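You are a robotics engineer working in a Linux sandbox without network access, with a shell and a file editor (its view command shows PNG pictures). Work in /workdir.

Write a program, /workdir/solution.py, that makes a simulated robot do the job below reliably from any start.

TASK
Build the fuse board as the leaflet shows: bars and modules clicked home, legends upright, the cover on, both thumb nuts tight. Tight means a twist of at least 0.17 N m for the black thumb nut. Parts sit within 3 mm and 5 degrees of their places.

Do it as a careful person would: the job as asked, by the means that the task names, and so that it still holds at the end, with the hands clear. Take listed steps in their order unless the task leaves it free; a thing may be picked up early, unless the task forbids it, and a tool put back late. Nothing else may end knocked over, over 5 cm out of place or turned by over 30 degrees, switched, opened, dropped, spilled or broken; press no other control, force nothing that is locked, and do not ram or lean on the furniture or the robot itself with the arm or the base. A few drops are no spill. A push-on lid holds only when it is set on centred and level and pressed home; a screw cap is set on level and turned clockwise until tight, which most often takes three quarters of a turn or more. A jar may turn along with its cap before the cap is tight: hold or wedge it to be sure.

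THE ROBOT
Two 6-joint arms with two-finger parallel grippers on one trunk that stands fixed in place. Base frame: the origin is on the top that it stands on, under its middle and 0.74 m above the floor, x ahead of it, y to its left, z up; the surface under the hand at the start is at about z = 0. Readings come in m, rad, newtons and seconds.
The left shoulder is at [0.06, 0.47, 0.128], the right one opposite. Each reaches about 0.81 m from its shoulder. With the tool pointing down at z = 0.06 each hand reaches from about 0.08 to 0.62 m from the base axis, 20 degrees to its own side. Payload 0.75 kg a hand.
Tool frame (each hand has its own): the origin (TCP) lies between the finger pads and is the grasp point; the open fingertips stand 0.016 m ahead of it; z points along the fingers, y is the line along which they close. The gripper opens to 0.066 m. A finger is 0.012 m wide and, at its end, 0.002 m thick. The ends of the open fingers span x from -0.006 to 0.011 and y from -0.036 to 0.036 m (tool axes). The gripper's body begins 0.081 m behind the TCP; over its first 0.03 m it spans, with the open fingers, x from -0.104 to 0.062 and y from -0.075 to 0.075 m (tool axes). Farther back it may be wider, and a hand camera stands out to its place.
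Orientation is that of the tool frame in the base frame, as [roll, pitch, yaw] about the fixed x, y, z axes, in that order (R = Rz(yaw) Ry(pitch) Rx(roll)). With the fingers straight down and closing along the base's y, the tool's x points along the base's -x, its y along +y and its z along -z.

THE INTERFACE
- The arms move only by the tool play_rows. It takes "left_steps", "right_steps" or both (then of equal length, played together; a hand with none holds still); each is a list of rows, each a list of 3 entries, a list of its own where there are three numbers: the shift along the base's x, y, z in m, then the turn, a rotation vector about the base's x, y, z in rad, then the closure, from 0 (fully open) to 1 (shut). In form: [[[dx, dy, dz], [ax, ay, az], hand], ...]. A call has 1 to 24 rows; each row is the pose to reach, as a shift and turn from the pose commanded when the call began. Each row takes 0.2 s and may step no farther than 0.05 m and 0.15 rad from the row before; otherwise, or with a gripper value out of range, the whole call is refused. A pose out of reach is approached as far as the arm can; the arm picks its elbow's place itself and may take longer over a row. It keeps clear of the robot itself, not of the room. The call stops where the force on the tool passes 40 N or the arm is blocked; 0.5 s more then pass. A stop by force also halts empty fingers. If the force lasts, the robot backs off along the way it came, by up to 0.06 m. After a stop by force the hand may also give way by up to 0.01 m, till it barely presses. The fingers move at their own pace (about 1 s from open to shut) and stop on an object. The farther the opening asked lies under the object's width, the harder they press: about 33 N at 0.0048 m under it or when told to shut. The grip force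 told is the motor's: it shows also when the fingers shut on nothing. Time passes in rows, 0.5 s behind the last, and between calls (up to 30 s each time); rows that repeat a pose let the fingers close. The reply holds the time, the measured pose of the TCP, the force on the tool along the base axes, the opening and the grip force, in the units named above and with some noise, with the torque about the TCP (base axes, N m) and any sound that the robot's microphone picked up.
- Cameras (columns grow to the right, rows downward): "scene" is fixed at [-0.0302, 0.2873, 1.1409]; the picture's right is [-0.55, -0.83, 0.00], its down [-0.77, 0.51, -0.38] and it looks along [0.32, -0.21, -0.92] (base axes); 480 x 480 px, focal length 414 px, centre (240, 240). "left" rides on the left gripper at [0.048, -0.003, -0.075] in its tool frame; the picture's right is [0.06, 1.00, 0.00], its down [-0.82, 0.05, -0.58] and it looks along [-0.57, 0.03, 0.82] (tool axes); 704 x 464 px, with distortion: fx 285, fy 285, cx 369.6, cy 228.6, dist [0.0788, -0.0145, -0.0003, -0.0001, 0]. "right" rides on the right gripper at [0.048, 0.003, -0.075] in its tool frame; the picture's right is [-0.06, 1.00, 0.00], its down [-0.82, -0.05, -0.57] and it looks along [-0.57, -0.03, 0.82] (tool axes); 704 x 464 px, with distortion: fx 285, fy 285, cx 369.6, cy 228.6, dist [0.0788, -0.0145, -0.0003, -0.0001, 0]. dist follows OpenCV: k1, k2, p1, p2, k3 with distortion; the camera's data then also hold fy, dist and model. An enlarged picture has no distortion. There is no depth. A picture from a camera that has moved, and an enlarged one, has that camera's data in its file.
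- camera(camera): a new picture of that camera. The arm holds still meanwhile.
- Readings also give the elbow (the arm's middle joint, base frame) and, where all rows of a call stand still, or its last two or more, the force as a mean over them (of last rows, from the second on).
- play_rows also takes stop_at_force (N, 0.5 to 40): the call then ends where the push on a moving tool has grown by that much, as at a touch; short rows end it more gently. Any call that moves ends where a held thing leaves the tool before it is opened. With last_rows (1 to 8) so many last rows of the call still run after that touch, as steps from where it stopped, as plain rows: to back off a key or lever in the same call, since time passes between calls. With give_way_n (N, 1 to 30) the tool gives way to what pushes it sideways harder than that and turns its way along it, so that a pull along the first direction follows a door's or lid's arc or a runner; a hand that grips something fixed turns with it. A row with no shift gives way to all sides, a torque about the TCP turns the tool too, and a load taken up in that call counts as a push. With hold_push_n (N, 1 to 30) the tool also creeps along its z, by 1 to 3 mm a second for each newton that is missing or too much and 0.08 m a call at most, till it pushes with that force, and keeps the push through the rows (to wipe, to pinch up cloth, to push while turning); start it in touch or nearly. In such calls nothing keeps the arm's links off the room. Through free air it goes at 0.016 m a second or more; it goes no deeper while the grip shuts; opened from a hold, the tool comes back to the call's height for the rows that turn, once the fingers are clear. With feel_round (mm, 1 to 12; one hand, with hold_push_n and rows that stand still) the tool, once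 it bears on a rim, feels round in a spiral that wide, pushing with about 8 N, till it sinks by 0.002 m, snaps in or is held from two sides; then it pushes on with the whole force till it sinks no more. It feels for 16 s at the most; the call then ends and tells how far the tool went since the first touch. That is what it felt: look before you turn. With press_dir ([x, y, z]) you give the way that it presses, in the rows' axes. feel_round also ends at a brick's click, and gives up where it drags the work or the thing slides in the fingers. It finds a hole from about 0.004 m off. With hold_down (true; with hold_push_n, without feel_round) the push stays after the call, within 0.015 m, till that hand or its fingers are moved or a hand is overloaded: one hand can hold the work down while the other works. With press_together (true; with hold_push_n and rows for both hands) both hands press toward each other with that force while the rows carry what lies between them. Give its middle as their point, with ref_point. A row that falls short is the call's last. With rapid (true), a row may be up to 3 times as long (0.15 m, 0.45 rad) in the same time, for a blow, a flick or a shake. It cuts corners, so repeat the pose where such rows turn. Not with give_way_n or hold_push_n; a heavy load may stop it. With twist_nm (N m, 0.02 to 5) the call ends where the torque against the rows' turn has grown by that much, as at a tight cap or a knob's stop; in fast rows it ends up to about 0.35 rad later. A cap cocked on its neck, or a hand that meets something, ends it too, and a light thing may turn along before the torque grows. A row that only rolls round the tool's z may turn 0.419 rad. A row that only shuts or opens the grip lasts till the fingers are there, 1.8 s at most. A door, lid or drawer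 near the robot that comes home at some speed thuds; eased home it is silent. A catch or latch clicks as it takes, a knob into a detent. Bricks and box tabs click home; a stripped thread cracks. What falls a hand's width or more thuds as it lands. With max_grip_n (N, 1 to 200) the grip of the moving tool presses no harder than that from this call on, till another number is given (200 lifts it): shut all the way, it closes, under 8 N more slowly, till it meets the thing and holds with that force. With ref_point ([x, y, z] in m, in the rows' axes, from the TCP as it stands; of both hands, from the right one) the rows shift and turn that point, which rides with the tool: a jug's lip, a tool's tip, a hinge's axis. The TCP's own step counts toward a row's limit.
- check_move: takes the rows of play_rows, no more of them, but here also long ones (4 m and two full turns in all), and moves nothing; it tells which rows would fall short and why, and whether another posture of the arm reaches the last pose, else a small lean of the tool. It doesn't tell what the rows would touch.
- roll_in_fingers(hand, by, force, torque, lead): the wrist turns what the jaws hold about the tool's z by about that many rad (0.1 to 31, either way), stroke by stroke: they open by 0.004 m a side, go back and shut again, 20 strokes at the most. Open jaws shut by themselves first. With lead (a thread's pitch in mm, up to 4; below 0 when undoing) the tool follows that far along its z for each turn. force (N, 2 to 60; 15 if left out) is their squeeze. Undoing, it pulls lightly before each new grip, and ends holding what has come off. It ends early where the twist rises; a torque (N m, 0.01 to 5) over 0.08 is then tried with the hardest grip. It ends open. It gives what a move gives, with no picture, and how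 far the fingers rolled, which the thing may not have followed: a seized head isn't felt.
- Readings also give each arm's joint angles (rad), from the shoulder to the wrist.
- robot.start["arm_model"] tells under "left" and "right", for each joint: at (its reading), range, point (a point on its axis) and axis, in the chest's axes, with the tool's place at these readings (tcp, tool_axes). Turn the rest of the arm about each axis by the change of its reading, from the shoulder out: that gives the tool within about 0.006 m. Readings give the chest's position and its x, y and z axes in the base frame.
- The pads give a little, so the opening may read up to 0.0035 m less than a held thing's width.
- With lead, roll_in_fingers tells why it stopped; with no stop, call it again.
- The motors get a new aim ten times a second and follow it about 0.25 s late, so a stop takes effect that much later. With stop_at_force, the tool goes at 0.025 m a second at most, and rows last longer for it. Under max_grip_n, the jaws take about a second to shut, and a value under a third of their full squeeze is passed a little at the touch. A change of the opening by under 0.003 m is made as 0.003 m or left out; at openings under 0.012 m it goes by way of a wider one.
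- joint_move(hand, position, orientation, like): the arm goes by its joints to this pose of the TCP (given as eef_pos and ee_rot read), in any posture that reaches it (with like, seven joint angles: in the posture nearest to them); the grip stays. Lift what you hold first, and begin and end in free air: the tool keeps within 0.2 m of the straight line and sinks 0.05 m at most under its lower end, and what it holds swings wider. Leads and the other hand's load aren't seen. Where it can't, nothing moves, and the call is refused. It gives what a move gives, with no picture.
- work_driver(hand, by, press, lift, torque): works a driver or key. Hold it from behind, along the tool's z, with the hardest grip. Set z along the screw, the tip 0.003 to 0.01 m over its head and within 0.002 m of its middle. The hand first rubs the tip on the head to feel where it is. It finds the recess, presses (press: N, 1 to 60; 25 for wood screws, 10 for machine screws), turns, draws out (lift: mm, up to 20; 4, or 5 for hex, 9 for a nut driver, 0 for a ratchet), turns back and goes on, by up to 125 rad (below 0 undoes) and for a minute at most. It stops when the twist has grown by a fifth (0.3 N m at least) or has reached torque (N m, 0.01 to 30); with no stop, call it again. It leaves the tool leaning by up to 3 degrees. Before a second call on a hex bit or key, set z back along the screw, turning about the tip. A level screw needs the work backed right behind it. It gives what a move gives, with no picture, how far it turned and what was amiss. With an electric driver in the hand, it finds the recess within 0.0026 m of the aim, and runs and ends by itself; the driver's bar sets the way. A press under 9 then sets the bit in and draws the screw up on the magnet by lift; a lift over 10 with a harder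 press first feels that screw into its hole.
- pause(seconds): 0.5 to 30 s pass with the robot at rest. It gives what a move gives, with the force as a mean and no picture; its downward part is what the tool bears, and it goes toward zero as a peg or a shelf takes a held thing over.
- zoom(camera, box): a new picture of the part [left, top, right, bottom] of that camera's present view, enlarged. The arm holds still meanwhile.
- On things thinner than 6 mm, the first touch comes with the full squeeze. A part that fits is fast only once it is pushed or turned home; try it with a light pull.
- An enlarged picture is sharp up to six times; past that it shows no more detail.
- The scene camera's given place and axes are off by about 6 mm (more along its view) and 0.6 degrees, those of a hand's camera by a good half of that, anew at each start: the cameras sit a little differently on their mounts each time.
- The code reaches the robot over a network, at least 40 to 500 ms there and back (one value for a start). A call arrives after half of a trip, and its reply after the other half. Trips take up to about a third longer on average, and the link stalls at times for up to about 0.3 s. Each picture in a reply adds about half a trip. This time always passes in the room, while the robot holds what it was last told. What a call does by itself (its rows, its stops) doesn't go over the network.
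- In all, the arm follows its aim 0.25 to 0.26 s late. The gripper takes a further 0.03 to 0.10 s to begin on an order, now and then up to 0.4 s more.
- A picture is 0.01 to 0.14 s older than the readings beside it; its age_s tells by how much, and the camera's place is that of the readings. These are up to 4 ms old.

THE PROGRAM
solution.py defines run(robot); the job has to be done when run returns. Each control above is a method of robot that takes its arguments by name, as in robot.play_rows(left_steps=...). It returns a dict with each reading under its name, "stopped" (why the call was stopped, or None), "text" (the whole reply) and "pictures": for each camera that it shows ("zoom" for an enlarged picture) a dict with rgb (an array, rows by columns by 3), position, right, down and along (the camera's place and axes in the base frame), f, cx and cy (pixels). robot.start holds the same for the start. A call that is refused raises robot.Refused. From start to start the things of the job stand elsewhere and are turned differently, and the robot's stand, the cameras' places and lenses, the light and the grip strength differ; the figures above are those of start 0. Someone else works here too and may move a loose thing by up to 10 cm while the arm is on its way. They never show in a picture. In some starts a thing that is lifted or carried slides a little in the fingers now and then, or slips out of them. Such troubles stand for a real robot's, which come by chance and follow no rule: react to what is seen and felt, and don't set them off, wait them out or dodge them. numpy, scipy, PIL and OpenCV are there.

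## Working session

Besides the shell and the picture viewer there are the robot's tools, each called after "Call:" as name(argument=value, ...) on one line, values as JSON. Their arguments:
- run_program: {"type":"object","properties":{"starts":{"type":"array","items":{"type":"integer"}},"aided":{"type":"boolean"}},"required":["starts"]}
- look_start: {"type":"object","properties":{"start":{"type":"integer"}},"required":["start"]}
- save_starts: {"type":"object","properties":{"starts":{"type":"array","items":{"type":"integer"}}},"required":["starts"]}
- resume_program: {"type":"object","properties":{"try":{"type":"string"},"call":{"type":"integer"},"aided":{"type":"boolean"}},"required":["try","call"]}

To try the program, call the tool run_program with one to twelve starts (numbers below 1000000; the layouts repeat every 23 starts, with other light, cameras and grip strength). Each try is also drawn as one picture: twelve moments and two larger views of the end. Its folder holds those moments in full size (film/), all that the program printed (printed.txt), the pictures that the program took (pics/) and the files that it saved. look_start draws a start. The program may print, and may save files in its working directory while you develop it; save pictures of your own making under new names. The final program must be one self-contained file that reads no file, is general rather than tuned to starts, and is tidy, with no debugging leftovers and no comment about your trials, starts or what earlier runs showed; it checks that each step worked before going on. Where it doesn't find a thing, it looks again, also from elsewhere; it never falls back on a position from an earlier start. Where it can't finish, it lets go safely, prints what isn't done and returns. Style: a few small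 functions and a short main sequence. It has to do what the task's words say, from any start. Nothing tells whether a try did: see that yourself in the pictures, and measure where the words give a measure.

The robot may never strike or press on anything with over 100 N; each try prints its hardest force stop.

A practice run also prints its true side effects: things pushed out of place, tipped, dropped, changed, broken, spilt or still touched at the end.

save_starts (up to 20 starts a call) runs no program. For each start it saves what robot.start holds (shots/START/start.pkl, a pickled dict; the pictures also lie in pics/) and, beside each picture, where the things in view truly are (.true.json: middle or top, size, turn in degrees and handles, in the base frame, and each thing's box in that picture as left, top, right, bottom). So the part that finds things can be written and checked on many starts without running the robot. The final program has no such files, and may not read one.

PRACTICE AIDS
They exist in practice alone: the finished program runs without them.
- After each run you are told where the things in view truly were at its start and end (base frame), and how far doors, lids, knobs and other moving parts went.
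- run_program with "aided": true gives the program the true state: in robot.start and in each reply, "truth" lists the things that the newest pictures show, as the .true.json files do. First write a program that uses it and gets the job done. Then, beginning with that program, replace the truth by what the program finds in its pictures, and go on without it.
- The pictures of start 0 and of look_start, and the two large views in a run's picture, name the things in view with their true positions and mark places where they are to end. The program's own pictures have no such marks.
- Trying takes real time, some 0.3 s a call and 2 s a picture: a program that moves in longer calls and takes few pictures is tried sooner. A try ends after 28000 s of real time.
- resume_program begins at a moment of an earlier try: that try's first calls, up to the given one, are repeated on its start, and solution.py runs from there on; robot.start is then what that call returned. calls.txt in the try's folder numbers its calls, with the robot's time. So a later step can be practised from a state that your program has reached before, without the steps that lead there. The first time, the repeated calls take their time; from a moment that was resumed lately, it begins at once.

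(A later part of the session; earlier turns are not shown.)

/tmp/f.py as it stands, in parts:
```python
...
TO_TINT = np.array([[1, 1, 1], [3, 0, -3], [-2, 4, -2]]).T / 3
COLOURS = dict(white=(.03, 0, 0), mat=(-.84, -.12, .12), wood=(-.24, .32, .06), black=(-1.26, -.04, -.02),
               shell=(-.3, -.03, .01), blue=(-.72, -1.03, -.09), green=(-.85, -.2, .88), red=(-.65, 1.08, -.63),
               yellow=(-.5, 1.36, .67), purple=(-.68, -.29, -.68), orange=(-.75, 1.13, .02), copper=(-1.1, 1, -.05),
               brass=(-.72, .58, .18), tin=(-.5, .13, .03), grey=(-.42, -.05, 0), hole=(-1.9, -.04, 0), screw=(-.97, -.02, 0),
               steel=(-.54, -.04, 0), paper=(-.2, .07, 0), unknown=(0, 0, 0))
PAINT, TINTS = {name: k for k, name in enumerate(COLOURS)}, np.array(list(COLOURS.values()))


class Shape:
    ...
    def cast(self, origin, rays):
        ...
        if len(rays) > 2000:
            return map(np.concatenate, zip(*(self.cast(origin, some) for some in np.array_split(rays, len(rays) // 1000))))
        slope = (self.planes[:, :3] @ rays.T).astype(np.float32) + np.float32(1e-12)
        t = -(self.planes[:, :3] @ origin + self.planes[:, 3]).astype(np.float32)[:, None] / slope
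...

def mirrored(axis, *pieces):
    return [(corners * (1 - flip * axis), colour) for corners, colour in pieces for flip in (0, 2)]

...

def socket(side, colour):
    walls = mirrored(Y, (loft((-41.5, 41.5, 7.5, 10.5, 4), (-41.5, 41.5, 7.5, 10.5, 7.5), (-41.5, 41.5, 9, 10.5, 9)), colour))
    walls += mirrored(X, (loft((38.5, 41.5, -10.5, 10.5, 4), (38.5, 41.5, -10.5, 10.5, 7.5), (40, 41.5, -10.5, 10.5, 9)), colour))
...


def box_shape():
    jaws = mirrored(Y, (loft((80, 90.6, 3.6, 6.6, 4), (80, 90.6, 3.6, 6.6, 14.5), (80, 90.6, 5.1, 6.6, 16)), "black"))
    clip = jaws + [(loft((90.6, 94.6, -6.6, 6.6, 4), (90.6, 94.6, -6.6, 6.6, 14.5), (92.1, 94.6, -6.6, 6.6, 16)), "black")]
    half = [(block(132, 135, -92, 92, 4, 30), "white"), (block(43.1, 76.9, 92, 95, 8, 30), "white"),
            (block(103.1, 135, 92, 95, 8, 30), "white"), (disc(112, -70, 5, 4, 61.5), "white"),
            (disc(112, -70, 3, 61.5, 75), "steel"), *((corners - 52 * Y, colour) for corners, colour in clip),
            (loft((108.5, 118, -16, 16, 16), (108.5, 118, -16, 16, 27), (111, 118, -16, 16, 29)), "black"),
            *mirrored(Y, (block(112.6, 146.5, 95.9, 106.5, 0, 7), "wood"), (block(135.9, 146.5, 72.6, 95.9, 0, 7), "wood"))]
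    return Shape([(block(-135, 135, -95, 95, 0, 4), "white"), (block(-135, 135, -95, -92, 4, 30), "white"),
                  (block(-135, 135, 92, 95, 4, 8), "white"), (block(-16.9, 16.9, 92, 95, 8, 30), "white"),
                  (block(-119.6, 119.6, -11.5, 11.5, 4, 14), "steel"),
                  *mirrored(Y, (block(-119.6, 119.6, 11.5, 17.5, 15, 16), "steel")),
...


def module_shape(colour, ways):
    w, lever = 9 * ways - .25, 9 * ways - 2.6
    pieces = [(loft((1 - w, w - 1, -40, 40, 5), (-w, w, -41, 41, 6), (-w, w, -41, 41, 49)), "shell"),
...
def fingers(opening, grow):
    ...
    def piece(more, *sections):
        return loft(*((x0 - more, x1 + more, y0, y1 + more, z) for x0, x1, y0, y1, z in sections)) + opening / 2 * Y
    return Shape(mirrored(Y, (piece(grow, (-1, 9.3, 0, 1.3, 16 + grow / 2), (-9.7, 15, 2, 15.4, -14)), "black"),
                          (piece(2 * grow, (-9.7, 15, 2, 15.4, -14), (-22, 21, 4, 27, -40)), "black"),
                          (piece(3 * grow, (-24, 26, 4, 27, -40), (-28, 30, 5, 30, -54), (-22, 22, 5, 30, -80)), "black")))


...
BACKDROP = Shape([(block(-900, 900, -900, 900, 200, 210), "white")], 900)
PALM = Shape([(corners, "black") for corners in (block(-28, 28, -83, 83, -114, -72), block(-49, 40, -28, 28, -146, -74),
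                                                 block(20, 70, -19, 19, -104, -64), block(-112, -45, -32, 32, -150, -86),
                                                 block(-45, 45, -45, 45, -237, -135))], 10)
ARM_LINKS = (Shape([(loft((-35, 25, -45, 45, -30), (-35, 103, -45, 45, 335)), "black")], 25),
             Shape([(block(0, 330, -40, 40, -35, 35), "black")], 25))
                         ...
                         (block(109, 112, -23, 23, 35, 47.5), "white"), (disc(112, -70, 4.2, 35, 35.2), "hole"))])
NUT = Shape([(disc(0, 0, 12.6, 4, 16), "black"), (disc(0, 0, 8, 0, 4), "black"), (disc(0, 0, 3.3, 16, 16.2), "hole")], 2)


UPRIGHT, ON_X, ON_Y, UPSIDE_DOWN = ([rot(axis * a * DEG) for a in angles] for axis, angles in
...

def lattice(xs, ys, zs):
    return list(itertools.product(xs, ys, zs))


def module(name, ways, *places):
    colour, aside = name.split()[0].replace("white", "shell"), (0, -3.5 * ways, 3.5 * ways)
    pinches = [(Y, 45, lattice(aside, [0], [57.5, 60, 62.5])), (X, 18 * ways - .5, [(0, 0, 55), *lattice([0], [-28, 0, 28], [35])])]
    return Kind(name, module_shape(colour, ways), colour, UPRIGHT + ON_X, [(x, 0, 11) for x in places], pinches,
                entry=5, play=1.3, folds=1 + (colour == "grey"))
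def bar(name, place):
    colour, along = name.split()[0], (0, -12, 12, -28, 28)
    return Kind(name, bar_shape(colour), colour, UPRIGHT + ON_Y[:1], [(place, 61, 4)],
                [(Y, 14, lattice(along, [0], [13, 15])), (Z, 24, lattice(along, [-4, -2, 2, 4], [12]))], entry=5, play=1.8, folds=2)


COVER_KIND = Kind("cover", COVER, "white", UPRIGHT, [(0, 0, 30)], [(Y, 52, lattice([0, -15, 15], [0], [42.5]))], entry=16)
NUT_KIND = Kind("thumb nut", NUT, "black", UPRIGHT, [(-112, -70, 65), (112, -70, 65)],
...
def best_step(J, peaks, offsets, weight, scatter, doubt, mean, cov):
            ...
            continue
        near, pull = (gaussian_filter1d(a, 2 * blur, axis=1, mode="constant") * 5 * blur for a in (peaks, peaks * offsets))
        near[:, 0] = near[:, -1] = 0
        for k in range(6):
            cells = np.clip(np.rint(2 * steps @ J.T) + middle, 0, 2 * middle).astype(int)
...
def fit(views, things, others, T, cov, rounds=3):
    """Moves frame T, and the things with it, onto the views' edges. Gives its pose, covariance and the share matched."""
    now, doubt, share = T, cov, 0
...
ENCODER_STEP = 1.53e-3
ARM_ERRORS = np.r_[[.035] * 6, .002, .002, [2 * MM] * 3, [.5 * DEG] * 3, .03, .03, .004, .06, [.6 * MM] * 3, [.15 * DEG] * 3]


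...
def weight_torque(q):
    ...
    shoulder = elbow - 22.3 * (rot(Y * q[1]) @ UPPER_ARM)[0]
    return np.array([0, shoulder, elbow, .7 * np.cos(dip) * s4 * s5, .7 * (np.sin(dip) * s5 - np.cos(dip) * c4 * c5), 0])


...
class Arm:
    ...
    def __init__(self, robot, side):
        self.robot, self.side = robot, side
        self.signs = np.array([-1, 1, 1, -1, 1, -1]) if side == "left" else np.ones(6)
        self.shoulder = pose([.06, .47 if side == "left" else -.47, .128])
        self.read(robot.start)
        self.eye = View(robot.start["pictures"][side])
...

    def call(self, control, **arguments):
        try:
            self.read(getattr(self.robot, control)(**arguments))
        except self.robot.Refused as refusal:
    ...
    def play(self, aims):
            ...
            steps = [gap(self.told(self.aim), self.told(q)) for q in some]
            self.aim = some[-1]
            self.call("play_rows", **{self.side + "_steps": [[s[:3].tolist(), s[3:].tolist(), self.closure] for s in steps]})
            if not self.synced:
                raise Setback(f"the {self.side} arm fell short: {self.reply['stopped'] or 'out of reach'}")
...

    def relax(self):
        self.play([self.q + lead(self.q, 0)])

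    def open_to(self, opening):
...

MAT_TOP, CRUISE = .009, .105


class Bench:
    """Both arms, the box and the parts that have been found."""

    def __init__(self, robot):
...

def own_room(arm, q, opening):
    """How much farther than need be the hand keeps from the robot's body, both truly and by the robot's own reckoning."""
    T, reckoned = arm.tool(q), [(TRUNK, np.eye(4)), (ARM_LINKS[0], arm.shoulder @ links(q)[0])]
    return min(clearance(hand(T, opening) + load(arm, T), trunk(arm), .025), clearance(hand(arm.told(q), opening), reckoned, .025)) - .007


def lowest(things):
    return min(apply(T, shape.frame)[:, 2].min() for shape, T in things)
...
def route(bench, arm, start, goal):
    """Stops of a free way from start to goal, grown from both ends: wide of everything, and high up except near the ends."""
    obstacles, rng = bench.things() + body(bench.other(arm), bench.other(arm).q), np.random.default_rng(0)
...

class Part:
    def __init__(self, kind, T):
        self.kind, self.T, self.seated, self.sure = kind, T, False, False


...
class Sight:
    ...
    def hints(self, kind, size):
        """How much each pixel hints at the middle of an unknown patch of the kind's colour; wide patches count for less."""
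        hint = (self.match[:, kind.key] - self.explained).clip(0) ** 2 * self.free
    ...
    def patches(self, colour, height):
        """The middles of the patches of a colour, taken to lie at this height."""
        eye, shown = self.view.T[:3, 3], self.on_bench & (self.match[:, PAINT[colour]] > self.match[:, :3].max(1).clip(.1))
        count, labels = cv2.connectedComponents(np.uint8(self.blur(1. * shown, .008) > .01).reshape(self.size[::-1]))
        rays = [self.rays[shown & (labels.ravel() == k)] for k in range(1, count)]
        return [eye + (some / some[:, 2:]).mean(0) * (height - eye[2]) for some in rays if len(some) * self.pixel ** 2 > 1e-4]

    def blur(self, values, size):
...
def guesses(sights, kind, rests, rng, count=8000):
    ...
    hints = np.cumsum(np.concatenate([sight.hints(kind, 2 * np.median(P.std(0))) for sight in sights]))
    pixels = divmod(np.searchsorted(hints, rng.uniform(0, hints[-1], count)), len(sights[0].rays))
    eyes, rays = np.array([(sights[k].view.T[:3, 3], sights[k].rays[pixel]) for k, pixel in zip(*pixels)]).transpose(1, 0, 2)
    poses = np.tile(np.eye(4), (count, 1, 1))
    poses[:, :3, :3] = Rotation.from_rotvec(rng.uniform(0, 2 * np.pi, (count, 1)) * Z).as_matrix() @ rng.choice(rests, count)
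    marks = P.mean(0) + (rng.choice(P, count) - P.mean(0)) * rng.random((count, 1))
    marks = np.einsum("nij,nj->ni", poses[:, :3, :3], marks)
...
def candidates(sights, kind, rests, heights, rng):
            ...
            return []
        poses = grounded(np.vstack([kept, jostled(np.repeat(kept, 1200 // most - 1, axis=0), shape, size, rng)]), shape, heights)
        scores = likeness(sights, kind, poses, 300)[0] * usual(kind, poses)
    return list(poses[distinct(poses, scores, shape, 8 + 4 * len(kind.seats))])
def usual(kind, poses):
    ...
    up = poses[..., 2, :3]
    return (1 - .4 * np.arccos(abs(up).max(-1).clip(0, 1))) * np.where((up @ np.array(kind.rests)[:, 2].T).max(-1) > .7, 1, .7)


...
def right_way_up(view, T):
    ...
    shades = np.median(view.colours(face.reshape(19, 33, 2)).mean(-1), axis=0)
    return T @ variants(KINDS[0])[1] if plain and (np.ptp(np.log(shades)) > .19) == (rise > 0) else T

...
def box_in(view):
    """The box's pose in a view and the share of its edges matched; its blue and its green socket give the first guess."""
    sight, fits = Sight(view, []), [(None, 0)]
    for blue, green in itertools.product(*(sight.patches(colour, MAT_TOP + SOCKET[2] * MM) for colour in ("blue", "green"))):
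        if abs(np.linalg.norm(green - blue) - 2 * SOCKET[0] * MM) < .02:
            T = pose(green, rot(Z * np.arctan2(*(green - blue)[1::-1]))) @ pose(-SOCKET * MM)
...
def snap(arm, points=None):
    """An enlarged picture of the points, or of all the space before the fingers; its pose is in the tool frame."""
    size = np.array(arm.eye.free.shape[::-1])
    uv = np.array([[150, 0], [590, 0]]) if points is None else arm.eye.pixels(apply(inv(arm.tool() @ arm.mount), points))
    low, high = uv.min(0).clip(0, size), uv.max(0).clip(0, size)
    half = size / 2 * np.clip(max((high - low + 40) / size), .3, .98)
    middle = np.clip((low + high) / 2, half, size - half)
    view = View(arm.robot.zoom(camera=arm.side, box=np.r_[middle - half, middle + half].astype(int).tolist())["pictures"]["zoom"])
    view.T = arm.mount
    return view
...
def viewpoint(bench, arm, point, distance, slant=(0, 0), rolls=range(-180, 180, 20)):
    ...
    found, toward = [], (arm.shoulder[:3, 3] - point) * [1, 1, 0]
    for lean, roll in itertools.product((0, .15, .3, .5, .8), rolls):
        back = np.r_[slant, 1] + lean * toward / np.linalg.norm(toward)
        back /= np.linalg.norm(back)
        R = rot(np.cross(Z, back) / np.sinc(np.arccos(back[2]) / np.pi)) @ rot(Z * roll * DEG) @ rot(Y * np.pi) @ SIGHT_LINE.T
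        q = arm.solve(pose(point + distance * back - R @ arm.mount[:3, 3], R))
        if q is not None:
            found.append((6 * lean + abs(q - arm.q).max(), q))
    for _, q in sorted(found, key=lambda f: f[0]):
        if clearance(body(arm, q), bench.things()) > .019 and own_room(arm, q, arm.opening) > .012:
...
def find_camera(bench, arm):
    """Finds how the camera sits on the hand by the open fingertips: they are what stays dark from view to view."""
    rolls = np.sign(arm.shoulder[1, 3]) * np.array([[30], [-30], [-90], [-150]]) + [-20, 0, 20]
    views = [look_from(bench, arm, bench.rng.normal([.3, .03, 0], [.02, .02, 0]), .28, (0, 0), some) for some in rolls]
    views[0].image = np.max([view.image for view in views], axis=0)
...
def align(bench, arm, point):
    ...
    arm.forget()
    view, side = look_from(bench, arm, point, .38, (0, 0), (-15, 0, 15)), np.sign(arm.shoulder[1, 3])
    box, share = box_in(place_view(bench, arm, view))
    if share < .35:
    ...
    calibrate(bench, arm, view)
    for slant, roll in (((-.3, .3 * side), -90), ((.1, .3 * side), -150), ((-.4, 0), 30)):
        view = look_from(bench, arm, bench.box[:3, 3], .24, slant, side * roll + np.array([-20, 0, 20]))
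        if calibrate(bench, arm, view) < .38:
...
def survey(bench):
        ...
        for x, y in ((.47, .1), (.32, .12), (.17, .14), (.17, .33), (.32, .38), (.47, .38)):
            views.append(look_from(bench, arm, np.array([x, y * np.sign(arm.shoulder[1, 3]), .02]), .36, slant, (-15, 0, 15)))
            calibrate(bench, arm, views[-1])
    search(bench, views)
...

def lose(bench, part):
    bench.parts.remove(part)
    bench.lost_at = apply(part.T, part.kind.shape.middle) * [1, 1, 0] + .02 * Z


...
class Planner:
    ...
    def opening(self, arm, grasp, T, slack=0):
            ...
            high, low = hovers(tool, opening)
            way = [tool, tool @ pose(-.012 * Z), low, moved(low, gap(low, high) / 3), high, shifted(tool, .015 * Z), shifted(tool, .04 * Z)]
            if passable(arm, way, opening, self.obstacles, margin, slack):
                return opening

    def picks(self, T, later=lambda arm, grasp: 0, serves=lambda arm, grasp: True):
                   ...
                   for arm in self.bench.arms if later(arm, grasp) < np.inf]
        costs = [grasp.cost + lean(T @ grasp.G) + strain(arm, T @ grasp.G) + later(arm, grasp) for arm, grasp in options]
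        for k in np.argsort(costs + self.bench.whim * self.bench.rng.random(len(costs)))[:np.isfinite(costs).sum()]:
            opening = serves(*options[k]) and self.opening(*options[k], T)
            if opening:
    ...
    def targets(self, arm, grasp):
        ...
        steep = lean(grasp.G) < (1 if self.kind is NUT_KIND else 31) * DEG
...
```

```bash
cd /workdir && export OMP_NUM_THREADS=1 && cp -r src src_023a && python - <<'E'
from ed import *
import re
# ---- shapes
s=open('src/b_shape.py').read()
a=s.index('COLOURS = dict('); b=s.index('PAINT, TINTS')
s=s[:a]+'''COLOURS = dict(
    white=(.03, 0, 0), mat=(-.84, -.12, .12), wood=(-.24, .32, .06), black=(-1.26, -.04, -.02),
    shell=(-.3, -.03, .01), blue=(-.72, -1.03, -.09), green=(-.85, -.2, .88), red=(-.65, 1.08, -.63),
    yellow=(-.5, 1.36, .67), purple=(-.68, -.29, -.68), orange=(-.75, 1.13, .02), copper=(-1.1, 1, -.05),
    brass=(-.72, .58, .18), tin=(-.5, .13, .03), grey=(-.42, -.05, 0), hole=(-1.9, -.04, 0),
    screw=(-.97, -.02, 0), steel=(-.54, -.04, 0), paper=(-.2, .07, 0), unknown=(0, 0, 0))
'''+s[b:]
open('src/b_shape.py','w').write(s)
sub('b_shape.py','''            return map(np.concatenate, zip(*(self.cast(origin, some) for some in np.array_split(rays, len(rays) // 1000))))
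''','''            batches = (self.cast(origin, some) for some in np.array_split(rays, len(rays) // 1000))
            return map(np.concatenate, zip(*batches))
''')
# ---- models
sub('c_models.py','''def mirrored(axis, *pieces):
''','''def lattice(xs, ys, zs):
    return list(itertools.product(xs, ys, zs))


def mirrored(axis, *pieces):
''')
sub('c_models.py','''def lattice(xs, ys, zs):
    return list(itertools.product(xs, ys, zs))


def module(''','''def module(''')
fun('c_models.py','socket','''
def socket(side, colour):
    long = loft((-41.5, 41.5, 7.5, 10.5, 4), (-41.5, 41.5, 7.5, 10.5, 7.5), (-41.5, 41.5, 9, 10.5, 9))
    short = loft((38.5, 41.5, -10.5, 10.5, 4), (38.5, 41.5, -10.5, 10.5, 7.5), (40, 41.5, -10.5, 10.5, 9))
    walls = mirrored(Y, (long, colour)) + mirrored(X, (short, colour))
    return [(corners + SOCKET * [side, 1, 0], colour) for corners, _ in walls]
''')
fun('c_models.py','box_shape','''
def box_shape():
    """The box with its posts, studs, clips, rail and sockets, and the corners of the jig that it stands in."""
    jaw = loft((80, 90.6, 3.6, 6.6, 4), (80, 90.6, 3.6, 6.6, 14.5), (80, 90.6, 5.1, 6.6, 16))
    back = loft((90.6, 94.6, -6.6, 6.6, 4), (90.6, 94.6, -6.6, 6.6, 14.5), (92.1, 94.6, -6.6, 6.6, 16))
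    clip = [(corners - 52 * Y, colour) for corners, colour in mirrored(Y, (jaw, "black")) + [(back, "black")]]
    jig = mirrored(Y, (block(112.6, 146.5, 95.9, 106.5, 0, 7), "wood"), (block(135.9, 146.5, 72.6, 95.9, 0, 7), "wood"))
    half = [(block(132, 135, -92, 92, 4, 30), "white"), (block(43.1, 76.9, 92, 95, 8, 30), "white"),
            (block(103.1, 135, 92, 95, 8, 30), "white"), (disc(112, -70, 5, 4, 61.5), "white"),
            (disc(112, -70, 3, 61.5, 75), "steel"), *clip,
            (loft((108.5, 118, -16, 16, 16), (108.5, 118, -16, 16, 27), (111, 118, -16, 16, 29)), "black"), *jig]
    return Shape([(block(-135, 135, -95, 95, 0, 4), "white"), (block(-135, 135, -95, -92, 4, 30), "white"),
                  (block(-135, 135, 92, 95, 4, 8), "white"), (block(-16.9, 16.9, 92, 95, 8, 30), "white"),
                  (block(-119.6, 119.6, -11.5, 11.5, 4, 14), "steel"),
                  *mirrored(Y, (block(-119.6, 119.6, 11.5, 17.5, 15, 16), "steel")),
                  *mirrored(X, *half), *socket(-1, "blue"), *socket(1, "green")])
''')
sub('c_models.py','''        return loft(*((x0 - more, x1 + more, y0, y1 + more, z) for x0, x1, y0, y1, z in sections)) + opening / 2 * Y
    return Shape(mirrored(Y, (piece(grow, (-1, 9.3, 0, 1.3, 16 + grow / 2), (-9.7, 15, 2, 15.4, -14)), "black"),
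                          (piece(2 * grow, (-9.7, 15, 2, 15.4, -14), (-22, 21, 4, 27, -40)), "black"),
                          (piece(3 * grow, (-24, 26, 4, 27, -40), (-28, 30, 5, 30, -54), (-22, 22, 5, 30, -80)), "black")))
''','''        corners = loft(*((x0 - more, x1 + more, y0, y1 + more, z) for x0, x1, y0, y1, z in sections))
        return corners + opening / 2 * Y, "black"

    return Shape(mirrored(Y, piece(grow, (-1, 9.3, 0, 1.3, 16 + grow / 2), (-9.7, 15, 2, 15.4, -14)),
                          piece(2 * grow, (-9.7, 15, 2, 15.4, -14), (-22, 21, 4, 27, -40)),
                          piece(3 * grow, (-24, 26, 4, 27, -40), (-28, 30, 5, 30, -54), (-22, 22, 5, 30, -80))))
''')
sub('c_models.py','''PALM = Shape([(corners, "black") for corners in (block(-28, 28, -83, 83, -114, -72), block(-49, 40, -28, 28, -146, -74),
                                                 block(20, 70, -19, 19, -104, -64), block(-112, -45, -32, 32, -150, -86),
                                                 block(-45, 45, -45, 45, -237, -135))], 10)
''','''PALM = Shape([(block(-28, 28, -83, 83, -114, -72), "black"), (block(-49, 40, -28, 28, -146, -74), "black"),
              (block(20, 70, -19, 19, -104, -64), "black"), (block(-112, -45, -32, 32, -150, -86), "black"),
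              (block(-45, 45, -45, 45, -237, -135), "black")], 10)
''')
sub('c_models.py','''(disc(0, 0, 8, 0, 4), "black"), (disc(0, 0, 3.3, 16, 16.2), "hole")], 2)

''','''(disc(0, 0, 8, 0, 4), "black"),
             (disc(0, 0, 3.3, 16, 16.2), "hole")], 2)
''')
sub('c_models.py','''    pinches = [(Y, 45, lattice(aside, [0], [57.5, 60, 62.5])), (X,''','''    pinches = [(Y, 45, lattice(aside, [0], [57.5, 60, 62.5])),
               (X,''')
sub('c_models.py','''    return Kind(name, bar_shape(colour), colour, UPRIGHT + ON_Y[:1], [(place, 61, 4)],
                [(Y, 14, lattice(along, [0], [13, 15])), (Z, 24, lattice(along, [-4, -2, 2, 4], [12]))], entry=5, play=1.8, folds=2)
''','''    pinches = [(Y, 14, lattice(along, [0], [13, 15])), (Z, 24, lattice(along, [-4, -2, 2, 4], [12]))]
    return Kind(name, bar_shape(colour), colour, UPRIGHT + ON_Y[:1], [(place, 61, 4)], pinches,
                entry=5, play=1.8, folds=2)
''')
s=open('src/c_models.py').read()
s=s[:s.index('COVER_KIND = ')]+'''GROMMET_KIND = Kind("grommet", GROMMET, "black", UPRIGHT + ON_Y[:1], [(x, 93.5, 4) for x in (-90, -30, 30, 90)],
                    [(Y, 12, lattice([0], [0], [15, 12.5, 19])),
                     (X, 34, lattice([0], [0, -2.5, 2.5, -4.5, 4.5], [12.5, 17]))], entry=26, folds=2)
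BUSBAR_KIND = Kind("busbar", BUSBAR, "orange", UPRIGHT + ON_Y, [(0, -52, 4)],
                   [(Y, 6, lattice([0, -20, 20], [0], [14])),
                    (Z, 24, lattice([-9, 9, -27, 27, -45, 45], [-3, 0, 4.5], [12]))], entry=12)
COVER_KIND = Kind("cover", COVER, "white", UPRIGHT, [(0, 0, 30)],
                  [(Y, 52, lattice([0, -15, 15], [0], [42.5]))], entry=16)
NUT_KIND = Kind("thumb nut", NUT, "black", UPRIGHT, [(-112, -70, 65), (112, -70, 65)],
                [(rot(Z * a * DEG) @ X, 25, [(0, 0, 10)]) for a in range(0, 180, 30)], entry=10, folds=12)
MODULES = [module("red main switch", 2, -90), module("white trip switch", 2, -54), module("black breaker", 1, -27),
           module("purple breaker", 1, -9, 9), module("yellow breaker", 1, 27), module("blue breaker", 1, 45, 63),
           module("green breaker", 1, 81), module("grey blank", 1, 99)]

# The leaflet's order.
KINDS = [GROMMET_KIND, bar("blue neutral bar", -58), bar("green earth bar", 58), BUSBAR_KIND, *MODULES,
         COVER_KIND, NUT_KIND]

'''
open('src/c_models.py','w').write(s)
# ---- vision
sub('d_vision.py','''        near, pull = (gaussian_filter1d(a, 2 * blur, axis=1, mode="constant") * 5 * blur for a in (peaks, peaks * offsets))
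''','''        near, pull = (gaussian_filter1d(a, 2 * blur, axis=1, mode="constant") * 5 * blur
                      for a in (peaks, peaks * offsets))
''')
sub('d_vision.py','''"""Moves frame T, and the things with it, onto the views' edges. Gives its pose, covariance and the share matched."""''','''"""Moves frame T, with the things, onto the views' edges. Gives its pose, covariance and the share matched."""''')
# ---- arms
sub('e_arm.py','''ARM_ERRORS = np.r_[[.035] * 6, .002, .002, [2 * MM] * 3, [.5 * DEG] * 3, .03, .03, .004, .06, [.6 * MM] * 3, [.15 * DEG] * 3]
''','''
# How large an arm's errors may be.
ARM_ERRORS = np.r_[[.035] * 6,                          # the joints' offsets
                   .002, .002,                          # sag of shoulder and elbow under load
                   [2 * MM] * 3, [.5 * DEG] * 3,        # the tool on its flange
                   .03, .03, .004, .06,                 # the base's place and heading
                   [.6 * MM] * 3, [.15 * DEG] * 3]      # what is left, and changes with the posture
''')
sub('e_arm.py','''    return np.array([0, shoulder, elbow, .7 * np.cos(dip) * s4 * s5, .7 * (np.sin(dip) * s5 - np.cos(dip) * c4 * c5), 0])
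''','''    roll, pitch = .7 * np.cos(dip) * s4 * s5, .7 * (np.sin(dip) * s5 - np.cos(dip) * c4 * c5)
    return np.array([0, shoulder, elbow, roll, pitch, 0])
''')
sub('e_arm.py','''            self.aim = some[-1]
            self.call("play_rows", **{self.side + "_steps": [[s[:3].tolist(), s[3:].tolist(), self.closure] for s in steps]})
''','''            rows, self.aim = [[step[:3].tolist(), step[3:].tolist(), self.closure] for step in steps], some[-1]
            self.call("play_rows", **{self.side + "_steps": rows})
''')
sub('e_arm.py','''    def call(self, control, **arguments):
''','''    def call(self, control, **arguments):
        """Uses a control of the robot, and notes what is heard and whether the command still holds."""
''')
sub('e_arm.py','''    def relax(self):
''','''    def relax(self):
        """Stops pressing on whatever the tool touches."""
''')
# ---- bench
fun('f_bench.py','own_room','''
def own_room(arm, q, opening):
    """How much room the hand has to spare from the robot's body, both truly and by the robot's own reckoning."""
    T, reckoned = arm.tool(q), [(TRUNK, np.eye(4)), (ARM_LINKS[0], arm.shoulder @ links(q)[0])]
    return min(clearance(hand(T, opening) + load(arm, T), trunk(arm), .025),
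               clearance(hand(arm.told(q), opening), reckoned, .025)) - .007
''')
sub('f_bench.py','''"""Stops of a free way from start to goal, grown from both ends: wide of everything, and high up except near the ends."""''','''"""Stops of a free way from start to goal, grown from both ends: wide of everything, and high except at the ends."""''')
# ---- finding
sub('g_find.py','''"""How much each pixel hints at the middle of an unknown patch of the kind's colour; wide patches count for less."""''','''"""How much each pixel hints at the middle of an unknown patch of the kind's colour; wide ones count less."""''')
sub('g_find.py','''        eye, shown = self.view.T[:3, 3], self.on_bench & (self.match[:, PAINT[colour]] > self.match[:, :3].max(1).clip(.1))
''','''        shown = self.on_bench & (self.match[:, PAINT[colour]] > self.match[:, :3].max(1).clip(.1))
''')
sub('g_find.py','''        rays = [self.rays[shown & (labels.ravel() == k)] for k in range(1, count)]
        return [eye + (some / some[:, 2:]).mean(0) * (height - eye[2]) for some in rays if len(some) * self.pixel ** 2 > 1e-4]
''','''        eye, patches = self.view.T[:3, 3], (self.rays[shown & (labels.ravel() == k)] for k in range(1, count))
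        return [eye + (rays / rays[:, 2:]).mean(0) * (height - eye[2])
                for rays in patches if len(rays) * self.pixel ** 2 > 1e-4]
''')
sub('g_find.py','''    pixels = divmod(np.searchsorted(hints, rng.uniform(0, hints[-1], count)), len(sights[0].rays))
    eyes, rays = np.array([(sights[k].view.T[:3, 3], sights[k].rays[pixel]) for k, pixel in zip(*pixels)]).transpose(1, 0, 2)
    poses = np.tile(np.eye(4), (count, 1, 1))
    poses[:, :3, :3] = Rotation.from_rotvec(rng.uniform(0, 2 * np.pi, (count, 1)) * Z).as_matrix() @ rng.choice(rests, count)
''','''    drawn = zip(*divmod(np.searchsorted(hints, rng.uniform(0, hints[-1], count)), len(sights[0].rays)))
    eyes, rays = np.array([(sights[k].view.T[:3, 3], sights[k].rays[pixel]) for k, pixel in drawn]).transpose(1, 0, 2)
    poses, headings = np.tile(np.eye(4), (count, 1, 1)), rng.uniform(0, 2 * np.pi, (count, 1))
    poses[:, :3, :3] = Rotation.from_rotvec(headings * Z).as_matrix() @ rng.choice(rests, count)
''')
sub('g_find.py','''        poses = grounded(np.vstack([kept, jostled(np.repeat(kept, 1200 // most - 1, axis=0), shape, size, rng)]), shape, heights)
''','''        others = jostled(np.repeat(kept, 1200 // most - 1, axis=0), shape, size, rng)
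        poses = grounded(np.vstack([kept, others]), shape, heights)
''')
sub('g_find.py','''    return (1 - .4 * np.arccos(abs(up).max(-1).clip(0, 1))) * np.where((up @ np.array(kind.rests)[:, 2].T).max(-1) > .7, 1, .7)
''','''    tilt, liked = np.arccos(abs(up).max(-1).clip(0, 1)), (up @ np.array(kind.rests)[:, 2].T).max(-1) > .7
    return (1 - .4 * tilt) * np.where(liked, 1, .7)
''')
sub('g_find.py','''"""The box's pose in a view and the share of its edges matched; its blue and its green socket give the first guess."""''','''"""The box's pose in a view and the share of its edges matched; its two sockets give the first guess."""''')
sub('g_find.py','''    sight, fits = Sight(view, []), [(None, 0)]
    for blue, green in itertools.product(*(sight.patches(colour, MAT_TOP + SOCKET[2] * MM) for colour in ("blue", "green"))):
''','''    sight, height, fits = Sight(view, []), MAT_TOP + SOCKET[2] * MM, [(None, 0)]
    for blue, green in itertools.product(sight.patches("blue", height), sight.patches("green", height)):
''')
sub('g_find.py','variants(KINDS[0])','variants(GROMMET_KIND)')
sub('g_find.py','''class Part:
''','''class Part:
    """A part at pose T; it is sure once it has been seen from close by."""

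''')
# ---- looking
sub('h_look.py','''    size = np.array(arm.eye.free.shape[::-1])
    uv = np.array([[150, 0], [590, 0]]) if points is None else arm.eye.pixels(apply(inv(arm.tool() @ arm.mount), points))
''','''    size, to_camera = np.array(arm.eye.free.shape[::-1]), inv(arm.tool() @ arm.mount)
    uv = np.array([[150, 0], [590, 0]]) if points is None else arm.eye.pixels(apply(to_camera, points))
''')
sub('h_look.py','''    view = View(arm.robot.zoom(camera=arm.side, box=np.r_[middle - half, middle + half].astype(int).tolist())["pictures"]["zoom"])
''','''    box = np.r_[middle - half, middle + half].astype(int).tolist()
    view = View(arm.robot.zoom(camera=arm.side, box=box)["pictures"]["zoom"])
''')
sub('h_look.py','''    for lean, roll in itertools.product((0, .15, .3, .5, .8), rolls):
        back = np.r_[slant, 1] + lean * toward / np.linalg.norm(toward)
        back /= np.linalg.norm(back)
        R = rot(np.cross(Z, back) / np.sinc(np.arccos(back[2]) / np.pi)) @ rot(Z * roll * DEG) @ rot(Y * np.pi) @ SIGHT_LINE.T
''','''    for nearer, roll in itertools.product((0, .15, .3, .5, .8), rolls):
        back = normalised(np.r_[slant, 1] + nearer * normalised(toward))
        tilt = rot(np.cross(Z, back) / np.sinc(np.arccos(back[2]) / np.pi))
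        R = tilt @ rot(Z * roll * DEG) @ rot(Y * np.pi) @ SIGHT_LINE.T
''')
sub('h_look.py','(6 * lean + abs','(6 * nearer + abs')
sub('h_look.py','sorted(found, key=lambda f: f[0])','sorted(found, key=first)')
sub('h_look.py','''            views.append(look_from(bench, arm, np.array([x, y * np.sign(arm.shoulder[1, 3]), .02]), .36, slant, (-15, 0, 15)))
''','''            views.append(look_from(bench, arm, np.array([x, y * arm.sign, .02]), .36, slant, (-15, 0, 15)))
''')
sub('e_arm.py','''        self.robot, self.side = robot, side
        self.signs = np.array([-1, 1, 1, -1, 1, -1]) if side == "left" else np.ones(6)
        self.shoulder = pose([.06, .47 if side == "left" else -.47, .128])
''','''        self.robot, self.side, self.sign = robot, side, 1 if side == "left" else -1
        self.signs = np.array([-1, 1, 1, -1, 1, -1]) if side == "left" else np.ones(6)
        self.shoulder = pose([.06, .47 * self.sign, .128])
''')
sub('h_look.py','rolls = np.sign(arm.shoulder[1, 3]) *','rolls = arm.sign *')
sub('h_look.py','''    view, side = look_from(bench, arm, point, .38, (0, 0), (-15, 0, 15)), np.sign(arm.shoulder[1, 3])
''','''    view = look_from(bench, arm, point, .38, (0, 0), (-15, 0, 15))
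''')
sub('h_look.py','''(((-.3, .3 * side), -90), ((.1, .3 * side), -150)''','''(((-.3, .3 * arm.sign), -90), ((.1, .3 * arm.sign), -150)''')
sub('h_look.py','slant, side * roll +','slant, arm.sign * roll +')
sub('i_plan.py','-Y * np.sign(give.arm.shoulder[1, 3])','-Y * give.arm.sign')
sub('h_look.py','''def lose(bench, part):
    bench.parts.remove(part)
''','''def lose(bench, part):
    """Forgets a part, so that it is sought anew, first where it was."""
    bench.parts = [other for other in bench.parts if other is not part]
''')
# ---- planning
sub('i_plan.py','''            way = [tool, tool @ pose(-.012 * Z), low, moved(low, gap(low, high) / 3), high, shifted(tool, .015 * Z), shifted(tool, .04 * Z)]
            if passable(arm, way, opening, self.obstacles, margin, slack):
''','''            way_in = [tool, tool @ pose(-.012 * Z), low, moved(low, gap(low, high) / 3), high]
            way_out = [shifted(tool, .015 * Z), shifted(tool, .04 * Z)]
            if passable(arm, way_in + way_out, opening, self.obstacles, margin, slack):
''')
sub('i_plan.py','''        costs = [grasp.cost + lean(T @ grasp.G) + strain(arm, T @ grasp.G) + later(arm, grasp) for arm, grasp in options]
''','''        costs = [grasp.cost + lean(T @ grasp.G) + strain(arm, T @ grasp.G) + later(arm, grasp)
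                 for arm, grasp in options]
''')
sub('i_plan.py','''        return sorted(((1.5 * lean(grasp.G) + strain(arm, T @ grasp.G) if steep else np.inf, T) for T in poses), key=first)
''','''        costs = [1.5 * lean(grasp.G) + strain(arm, T @ grasp.G) if steep else np.inf for T in poses]
        return sorted(zip(costs, poses), key=first)
''')
sub('i_plan.py','''        return all(passable(arm, way, opening, self.things, MM, slack) for opening in (grasp.width - .003, release_opening(grasp.width)))
''','''        openings = grasp.width - .003, release_opening(grasp.width)
        return all(passable(arm, way, opening, self.things, MM, slack) for opening in openings)
''')
sub('i_plan.py','''        return next(([T] for cost, T in self.targets(arm, grasp) if cost < np.inf and self.clear_way(arm, grasp, T)), [])
''','''        in_reach = (T for cost, T in self.targets(arm, grasp) if cost < np.inf)
        return next(([T] for T in in_reach if self.clear_way(arm, grasp, T)), [])
''')
sub('i_plan.py','''            if all(passable(pick.arm, [T @ pick.grasp.G @ pose(-back * Z) for back in (0, .07)], pick.opening, self.things, .015)
                   for pick in (give, take)):
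''','''            if all(passable(arm, [T @ grasp.G, T @ grasp.G @ pose(-.07 * Z)], opening, self.things, .015)
                   for arm, grasp, opening in (give, take)):
''')
sub('i_plan.py','''        room = sum(cv2.distanceTransform(np.uint8(abs(heights - level) < 2 * MM), cv2.DIST_L2, 5) for level in (0, MAT_TOP))
        spots, room = np.c_[np.mgrid[0:.7:CELL, -.7:.7:CELL].reshape(2, -1).T, heights.ravel()], room.ravel() * CELL
        merit = room.clip(0, max(.05, self.shape.radius)) - .08 * np.linalg.norm(spots - (self.part.T + self.seat)[:3, 3] / 2, axis=1)
''','''        levels = [np.uint8(abs(heights - level) < 2 * MM) for level in (0, MAT_TOP)]
        room = sum(cv2.distanceTransform(level, cv2.DIST_L2, 5) for level in levels).ravel() * CELL
        spots = np.c_[np.mgrid[0:.7:CELL, -.7:.7:CELL].reshape(2, -1).T, heights.ravel()]
        detour = np.linalg.norm(spots - (self.part.T + self.seat)[:3, 3] / 2, axis=1)
        merit = room.clip(0, max(.05, self.shape.radius)) - .08 * detour
''')
sub('i_plan.py','''"""Poses on the bench, in one of these rests, at which the arm can leave the part that it holds by this grasp."""''','''"""Poses on the bench, in one of these rests, at which the arm can leave the part held by this grasp."""''')
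sub('i_plan.py','''            tool = T @ grasp.G
            way = [tool, shifted(tool, .03 * Z)''','''            tool, part = T @ grasp.G, [(self.shape, T)]
            way = [tool, shifted(tool, .03 * Z)''')
sub('i_plan.py','''and clearance([(self.shape, T)], self.floors) > -MM and clearance([(self.shape, T)], self.obstacles) > .008''','''and clearance(part, self.floors) > -MM and clearance(part, self.obstacles) > .008''')
sub('i_plan.py','''"""The move that takes the part from pose T and leaves it in one of these rests, where onward finds a next move."""''','''"""The move that takes the part from pose T and leaves it in one of these rests, where onward finds a move."""''')
sub('i_plan.py','''        for cost, arm, T in sorted(((lean(T) + strain(arm, T), arm, T) for arm in self.bench.arms for T in poses), key=first):
            behind = (shifted(T, -normalised(way) * back) for back in np.arange(.008, self.shape.radius + .03, .003) if cost < np.inf)
            T = next((T for T in behind if clearance(hand(T, 0), part, .002) >= .002), None)
            if T is not None and passable(arm, [T, shifted(T, way / 2), shifted(T, way), *hovers(T, 0)], 0, self.things, MM):
                yield arm, T
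''','''        options = [(lean(T) + strain(arm, T), arm, T) for arm in self.bench.arms for T in poses]
        for _, arm, inside in sorted((option for option in options if option[0] < np.inf), key=first):
            behind = (shifted(inside, -normalised(way) * back) for back in np.arange(.008, self.shape.radius + .03, .003))
            for T in itertools.islice((T for T in behind if clearance(hand(T, 0), part, .002) >= .002), 1):
                if passable(arm, [T, shifted(T, way / 2), shifted(T, way), *hovers(T, 0)], 0, self.things, MM):
                    yield arm, T
''')
sub('i_plan.py','''                room = clearance(after, self.obstacles + robot, .04) - .2 * np.linalg.norm(T[:2, 3] + way[:2] - [.3, .03])
                options.append((.05 * self.bench.whim * self.bench.rng.random() - room - any(self.picks(shifted(T, way))), way))
''','''                room, far = clearance(after, self.obstacles + robot, .04), np.linalg.norm(T[:2, 3] + way[:2] - MIDDLE)
                whim = .05 * self.bench.whim * self.bench.rng.random()
                options.append((whim + .2 * far - room - any(self.picks(shifted(T, way))), way))
''')
sub('f_bench.py','''MAT_TOP, CRUISE = .009, .105
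''','''MAT_TOP, CRUISE = .009, .105    # the height of the mat, and that at which things are carried
MIDDLE = np.array([.3, .03])    # the middle of what both arms reach
''')
sub('f_bench.py','''    """Both arms, the box and the parts that have been found."""
''','''    """Both arms, the box and the parts that have been found; whim is how much chance there is in the planning."""
''')
sub('h_look.py','bench.rng.normal([.3, .03, 0], [.02, .02, 0])','np.r_[bench.rng.normal(MIDDLE, .02), 0]')
# ---- handling
sub('j_work.py','''            other = min(bench.loose(part) or [part], key=lambda p: clearance([(p.kind.shape, p.T)], [(kind.shape, seat)], .3))
''','''            other = min(bench.loose(part) or [part],
                        key=lambda other: clearance([(other.kind.shape, other.T)], [(kind.shape, seat)], .3))
''')
sub('j_work.py','''    arm.follow([arm.joints(moved(T, np.r_[r * MM * np.cos(4 * r), r * MM * np.sin(4 * r), 0, 0, 0, r * twist * np.sin(1.6 * r)]) @ arm.grip)
                for r in [*np.linspace(1, 5, 20), 0]])
''','''    steps = [r * np.r_[MM * np.cos(4 * r), MM * np.sin(4 * r), 0, 0, 0, twist * np.sin(1.6 * r)]
             for r in [*np.linspace(1, 5, 20), 0]]
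    arm.follow([arm.joints(moved(T, step) @ arm.grip) for step in steps])
''')
sub('j_work.py','''        tight = "twist" in str(arm.call("roll_in_fingers", hand=arm.side, by=31, force=20, torque=.3, lead=1.0)["stopped"])
''','''        reply = arm.call("roll_in_fingers", hand=arm.side, by=31, force=20, torque=NUT_TORQUE, lead=1.0)
        tight = "twist" in str(reply["stopped"])
''')
sub('j_work.py','''    for _ in range(8):
        reach(bench, arm, shifted(grip, nut.T''','''    for _ in range(14):
        reach(bench, arm, shifted(grip, nut.T''')
sub('j_work.py','''# ---------------------------------------------------------------- handling

''','''# ---------------------------------------------------------------- handling

NUT_TORQUE = .3     # N m; at least .17 is asked for


''')
sub('j_work.py','''        return [part for part in bench.parts if part.kind is kind and (abs(part.T - seat)[:3, 3] < [.005, .005, .009]).all()]
''','''        return [part for part in bench.parts
                if part.kind is kind and (abs(part.T - seat)[:3, 3] < [.005, .005, .009]).all()]
''')
sub('j_work.py','''    board, nuts = copy.copy(bench), sorted((part for part in bench.loose() if part.kind is NUT_KIND), key=lambda part: -part.T[1, 3])
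''','''    nuts = sorted((part for part in bench.loose() if part.kind is NUT_KIND), key=lambda part: -part.T[1, 3])
    board = copy.copy(bench)
''')
sub('k_main.py','kind.name == "red main switch"','kind is MODULES[0]')
E
./final.sh /tmp/f.py; awk 'length>120' /tmp/f.py; python mock.py 0 8 2>&1 | tail -4; python t47.py 22:32 | cut -c1-200; python t75.py | tail -3
```

```text
1933 /tmp/f.py
            behind = (shifted(inside, -normalised(way) * back) for back in np.arange(.008, self.shape.radius + .03, .003))
0 sim 660 s, 377 calls, cpu 21
    shove white trip switch right [-10.    17.32   0.  ] 0.0
8 sim 744 s, 429 calls, cpu 37
22:32 12 missing [] new [] ['0.21 gromme 0.33 0.63', '0.23 green  0.34 0.68'] 16s
022_start51 | 017 0.52 [297.  20.  17.] | 042 0.52 [302.  40.   3.]
022_start57 | 017 0.53 [320.  38.  14.] | 042 0.47 [298.  37.   5.]
022_start58 | 017 0.52 [281.  43.  13.] | 042 0.49 [314.  35.   8.]
```

```bash
cd /workdir && ls && wc -l src/*.py && cat build.sh final.sh && cat x_main1.py 2>/dev/null || cat src/x_main1.py
```

```text
boxcams.pkl
boxcams2.pkl
boxcams3.pkl
build.sh
cal9.pkl
cols.pkl
dev1.py
dev2.py
dev3.py
dev4.py
dev5.py
e1.py
e2.py
e3.py
ed.py
exp.py
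explib.py
final.sh
lg.sh
mock.py
models0.py
par.pkl
par4.pkl
par5.pkl
parts0.pkl
pics
runs
sheet.py
shots
solution.py
src
src_018
src_019
src_021
src_022
src_023a
start0
t1.py
t10.py
t11.py
t12.py
t13.py
t14.py
t15.py
t16.py
t17.py
t18.py
t2.py
t20.py
t21.py
t22.py
t23.py
t24.py
t25.py
t26.py
t27.py
t28.py
t29.py
t3.py
t30.py
t31.py
t32.py
t33.py
t34.py
t35.py
t36.py
t37.py
t38.py
t39.py
t4.py
t40.py
t41.py
t42.py
t43.py
t44.py
t45.py
t46.py
t47.py
t48.py
t49.py
t5.py
t50.py
t51.py
t52.py
t53.py
t54.py
t55.py
t56.py
t57.py
t58.py
t59.py
t6.py
t60.py
t61.py
t62.py
t63.py
t64.py
t65.py
t66.py
t67.py
t68.py
t69.py
t7.py
t70.py
t71.py
t72.py
t73.py
t74.py
t75.py
t76.py
t77.py
t78.py
t79.py
t8.py
t80.py
t81.py
t82.py
t9.py
tools.py
v
vis0.py
x_dev.py
x_fric.py
x_main1.py
x_self.py
x_survey.py
   75 src/a_head.py
   81 src/b_shape.py
  155 src/c_models.py
  152 src/d_vision.py
  217 src/e_arm.py
  132 src/f_bench.py
  302 src/g_find.py
  239 src/h_look.py
  226 src/i_plan.py
  356 src/j_work.py
   26 src/k_main.py
 1961 total
#!/bin/bash
# usage: build.sh [extra dev files...]
cd /workdir; cat src/[a-y]_*.py "$@" > solution.py; python -c "import ast;ast.parse(open('/workdir/solution.py').read())" && wc -l solution.py
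#!/bin/bash
# builds the final program: all sources without the development lines
cd /workdir; cat src/[a-y]_*.py | grep -v '^ *\(LOG\|SHOW\|FOUND\|CALL\)(' > ${1:-solution.py}; python -c "import ast;ast.parse(open('${1:-solution.py}').read())" && wc -l ${1:-solution.py}
def save_state(bench, step):
    arms = [{k: v if k != "eye" else dict(f=v.f, centre=v.centre, free=np.zeros(v.free.shape, bool), T=v.T) for k, v in a.__dict__.items() if k not in ("robot", "reply", "held")} for a in bench.arms]
    pickle.dump(dict(box=bench.box, parts=[(p.kind.name, p.T, p.seated) for p in bench.parts], arms=arms, step=step, t=DEV["t"]), open("st%02d.pkl" % step, "wb"))
STEPS = [(kind, seat) for kind in KINDS for seat in kind.seats]
def restore(robot):
    import glob
    for f in sorted(glob.glob("/workdir/runs/*/st[0-9][0-9].pkl"))[::-1]:
        d = pickle.load(open(f, "rb"))
        if abs(d["t"] - robot.start["t"]) < 15 and all(abs(np.delete(robot.start[a["side"] + "_joint angles"], 2) * a["signs"] - a["q"]).max() < .01 for a in d["arms"]):
            bench = Bench.__new__(Bench); bench.rng = np.random.default_rng(1); bench.box, bench.lost_at, bench.arms, bench.parts, bench.whim = d["box"], None, [], [], 0
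            for a in d["arms"]:
                arm = Arm.__new__(Arm); arm.__dict__.update(a); arm.robot, arm.held, arm.synced = robot, None, False; arm.read(robot.start); bench.arms.append(arm)
                arm.eye = View.__new__(View); arm.eye.__dict__.update(a["eye"])
            for n, T, s in d["parts"]:
                bench.parts.append(Part([k for k in KINDS if k.name == n][0], T)); bench.parts[-1].seated = s
            LOG("restored", f)
            return bench, d["step"]
def run(robot):
    done = ""
    try:
        if robot.start["t"] > 1:
            bench, step0 = restore(robot); DEV['bench'] = bench
        else:
            bench, step0 = Bench(robot), 0; DEV['bench'] = bench
            find_box(bench)
            LOG("box", bench.box[:3, 3] / MM, turn_of(bench.box) / DEG)
            survey(bench)
            pickle.dump(dict(box=bench.box, parts=[(p.kind.name, p.T) for p in bench.parts], arms=[(a.error, a.mount, a.q) for a in bench.arms]), open("state.pkl", "wb"))
        for step, (kind, seat) in enumerate(STEPS):
            if step < step0 or step not in TODO: continue
            save_state(bench, step)
            LOG("=====", step, kind.name, round(time.time() - DEV["t0"]))
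            try:
                if step == 7: persist(bench, stage_nuts, tries=4)
                persist(bench, mount, kind, bench.box @ seat, tries=TRIES)
                done += "+"
            except Setback as s:
                done += "-"; LOG("FAILED", s)
                persist(bench, clear_hands, tries=2)
                for p in bench.loose():
                    if p.kind is kind and apart(p.T, bench.box @ seat)[0] < .01: p.seated = True
        for arm in bench.arms: park(bench, arm)
    except Exception:
        LOG(traceback.format_exc()); print(traceback.format_exc().strip().split('\n')[-1][:100])
    pickle.dump(MOVES, open('moves.pkl', 'wb'))
    print(done, round(time.time() - DEV["t0"]))
TODO, TRIES = range(0, 20), 7
```

```bash
cd /workdir && cat src/k_main.py && cat src/x_dev.py && awk 'length > 120 {print FILENAME": "FNR": "$0}' src/[a-k]_*.py
```

```text
def clear_hands(bench):
    for arm in bench.arms:
        free_hand(bench, arm)
        park(bench, arm)


def run(robot):
    bench, steps = Bench(robot), [(kind, seat) for kind in KINDS for seat in kind.seats]
    try:
        persist(bench, find_box, tries=3)
        persist(bench, survey)
        while steps:
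            kind, seat = steps[0]
            if kind is MODULES[0]:
                with suppress(Setback):
                    persist(bench, stage_nuts, tries=4)
            persist(bench, mount, kind, bench.box @ seat)
            steps.pop(0)
    except Setback as trouble:
        print(f"Stopped because {trouble}. Not done: {', '.join(kind.name for kind, _ in steps)}.")
    try:
        persist(bench, clear_hands, tries=3)
    except Setback as trouble:
        print(f"The hands are not clear: {trouble}.")cat: src/x_dev.py: No such file or directory
```

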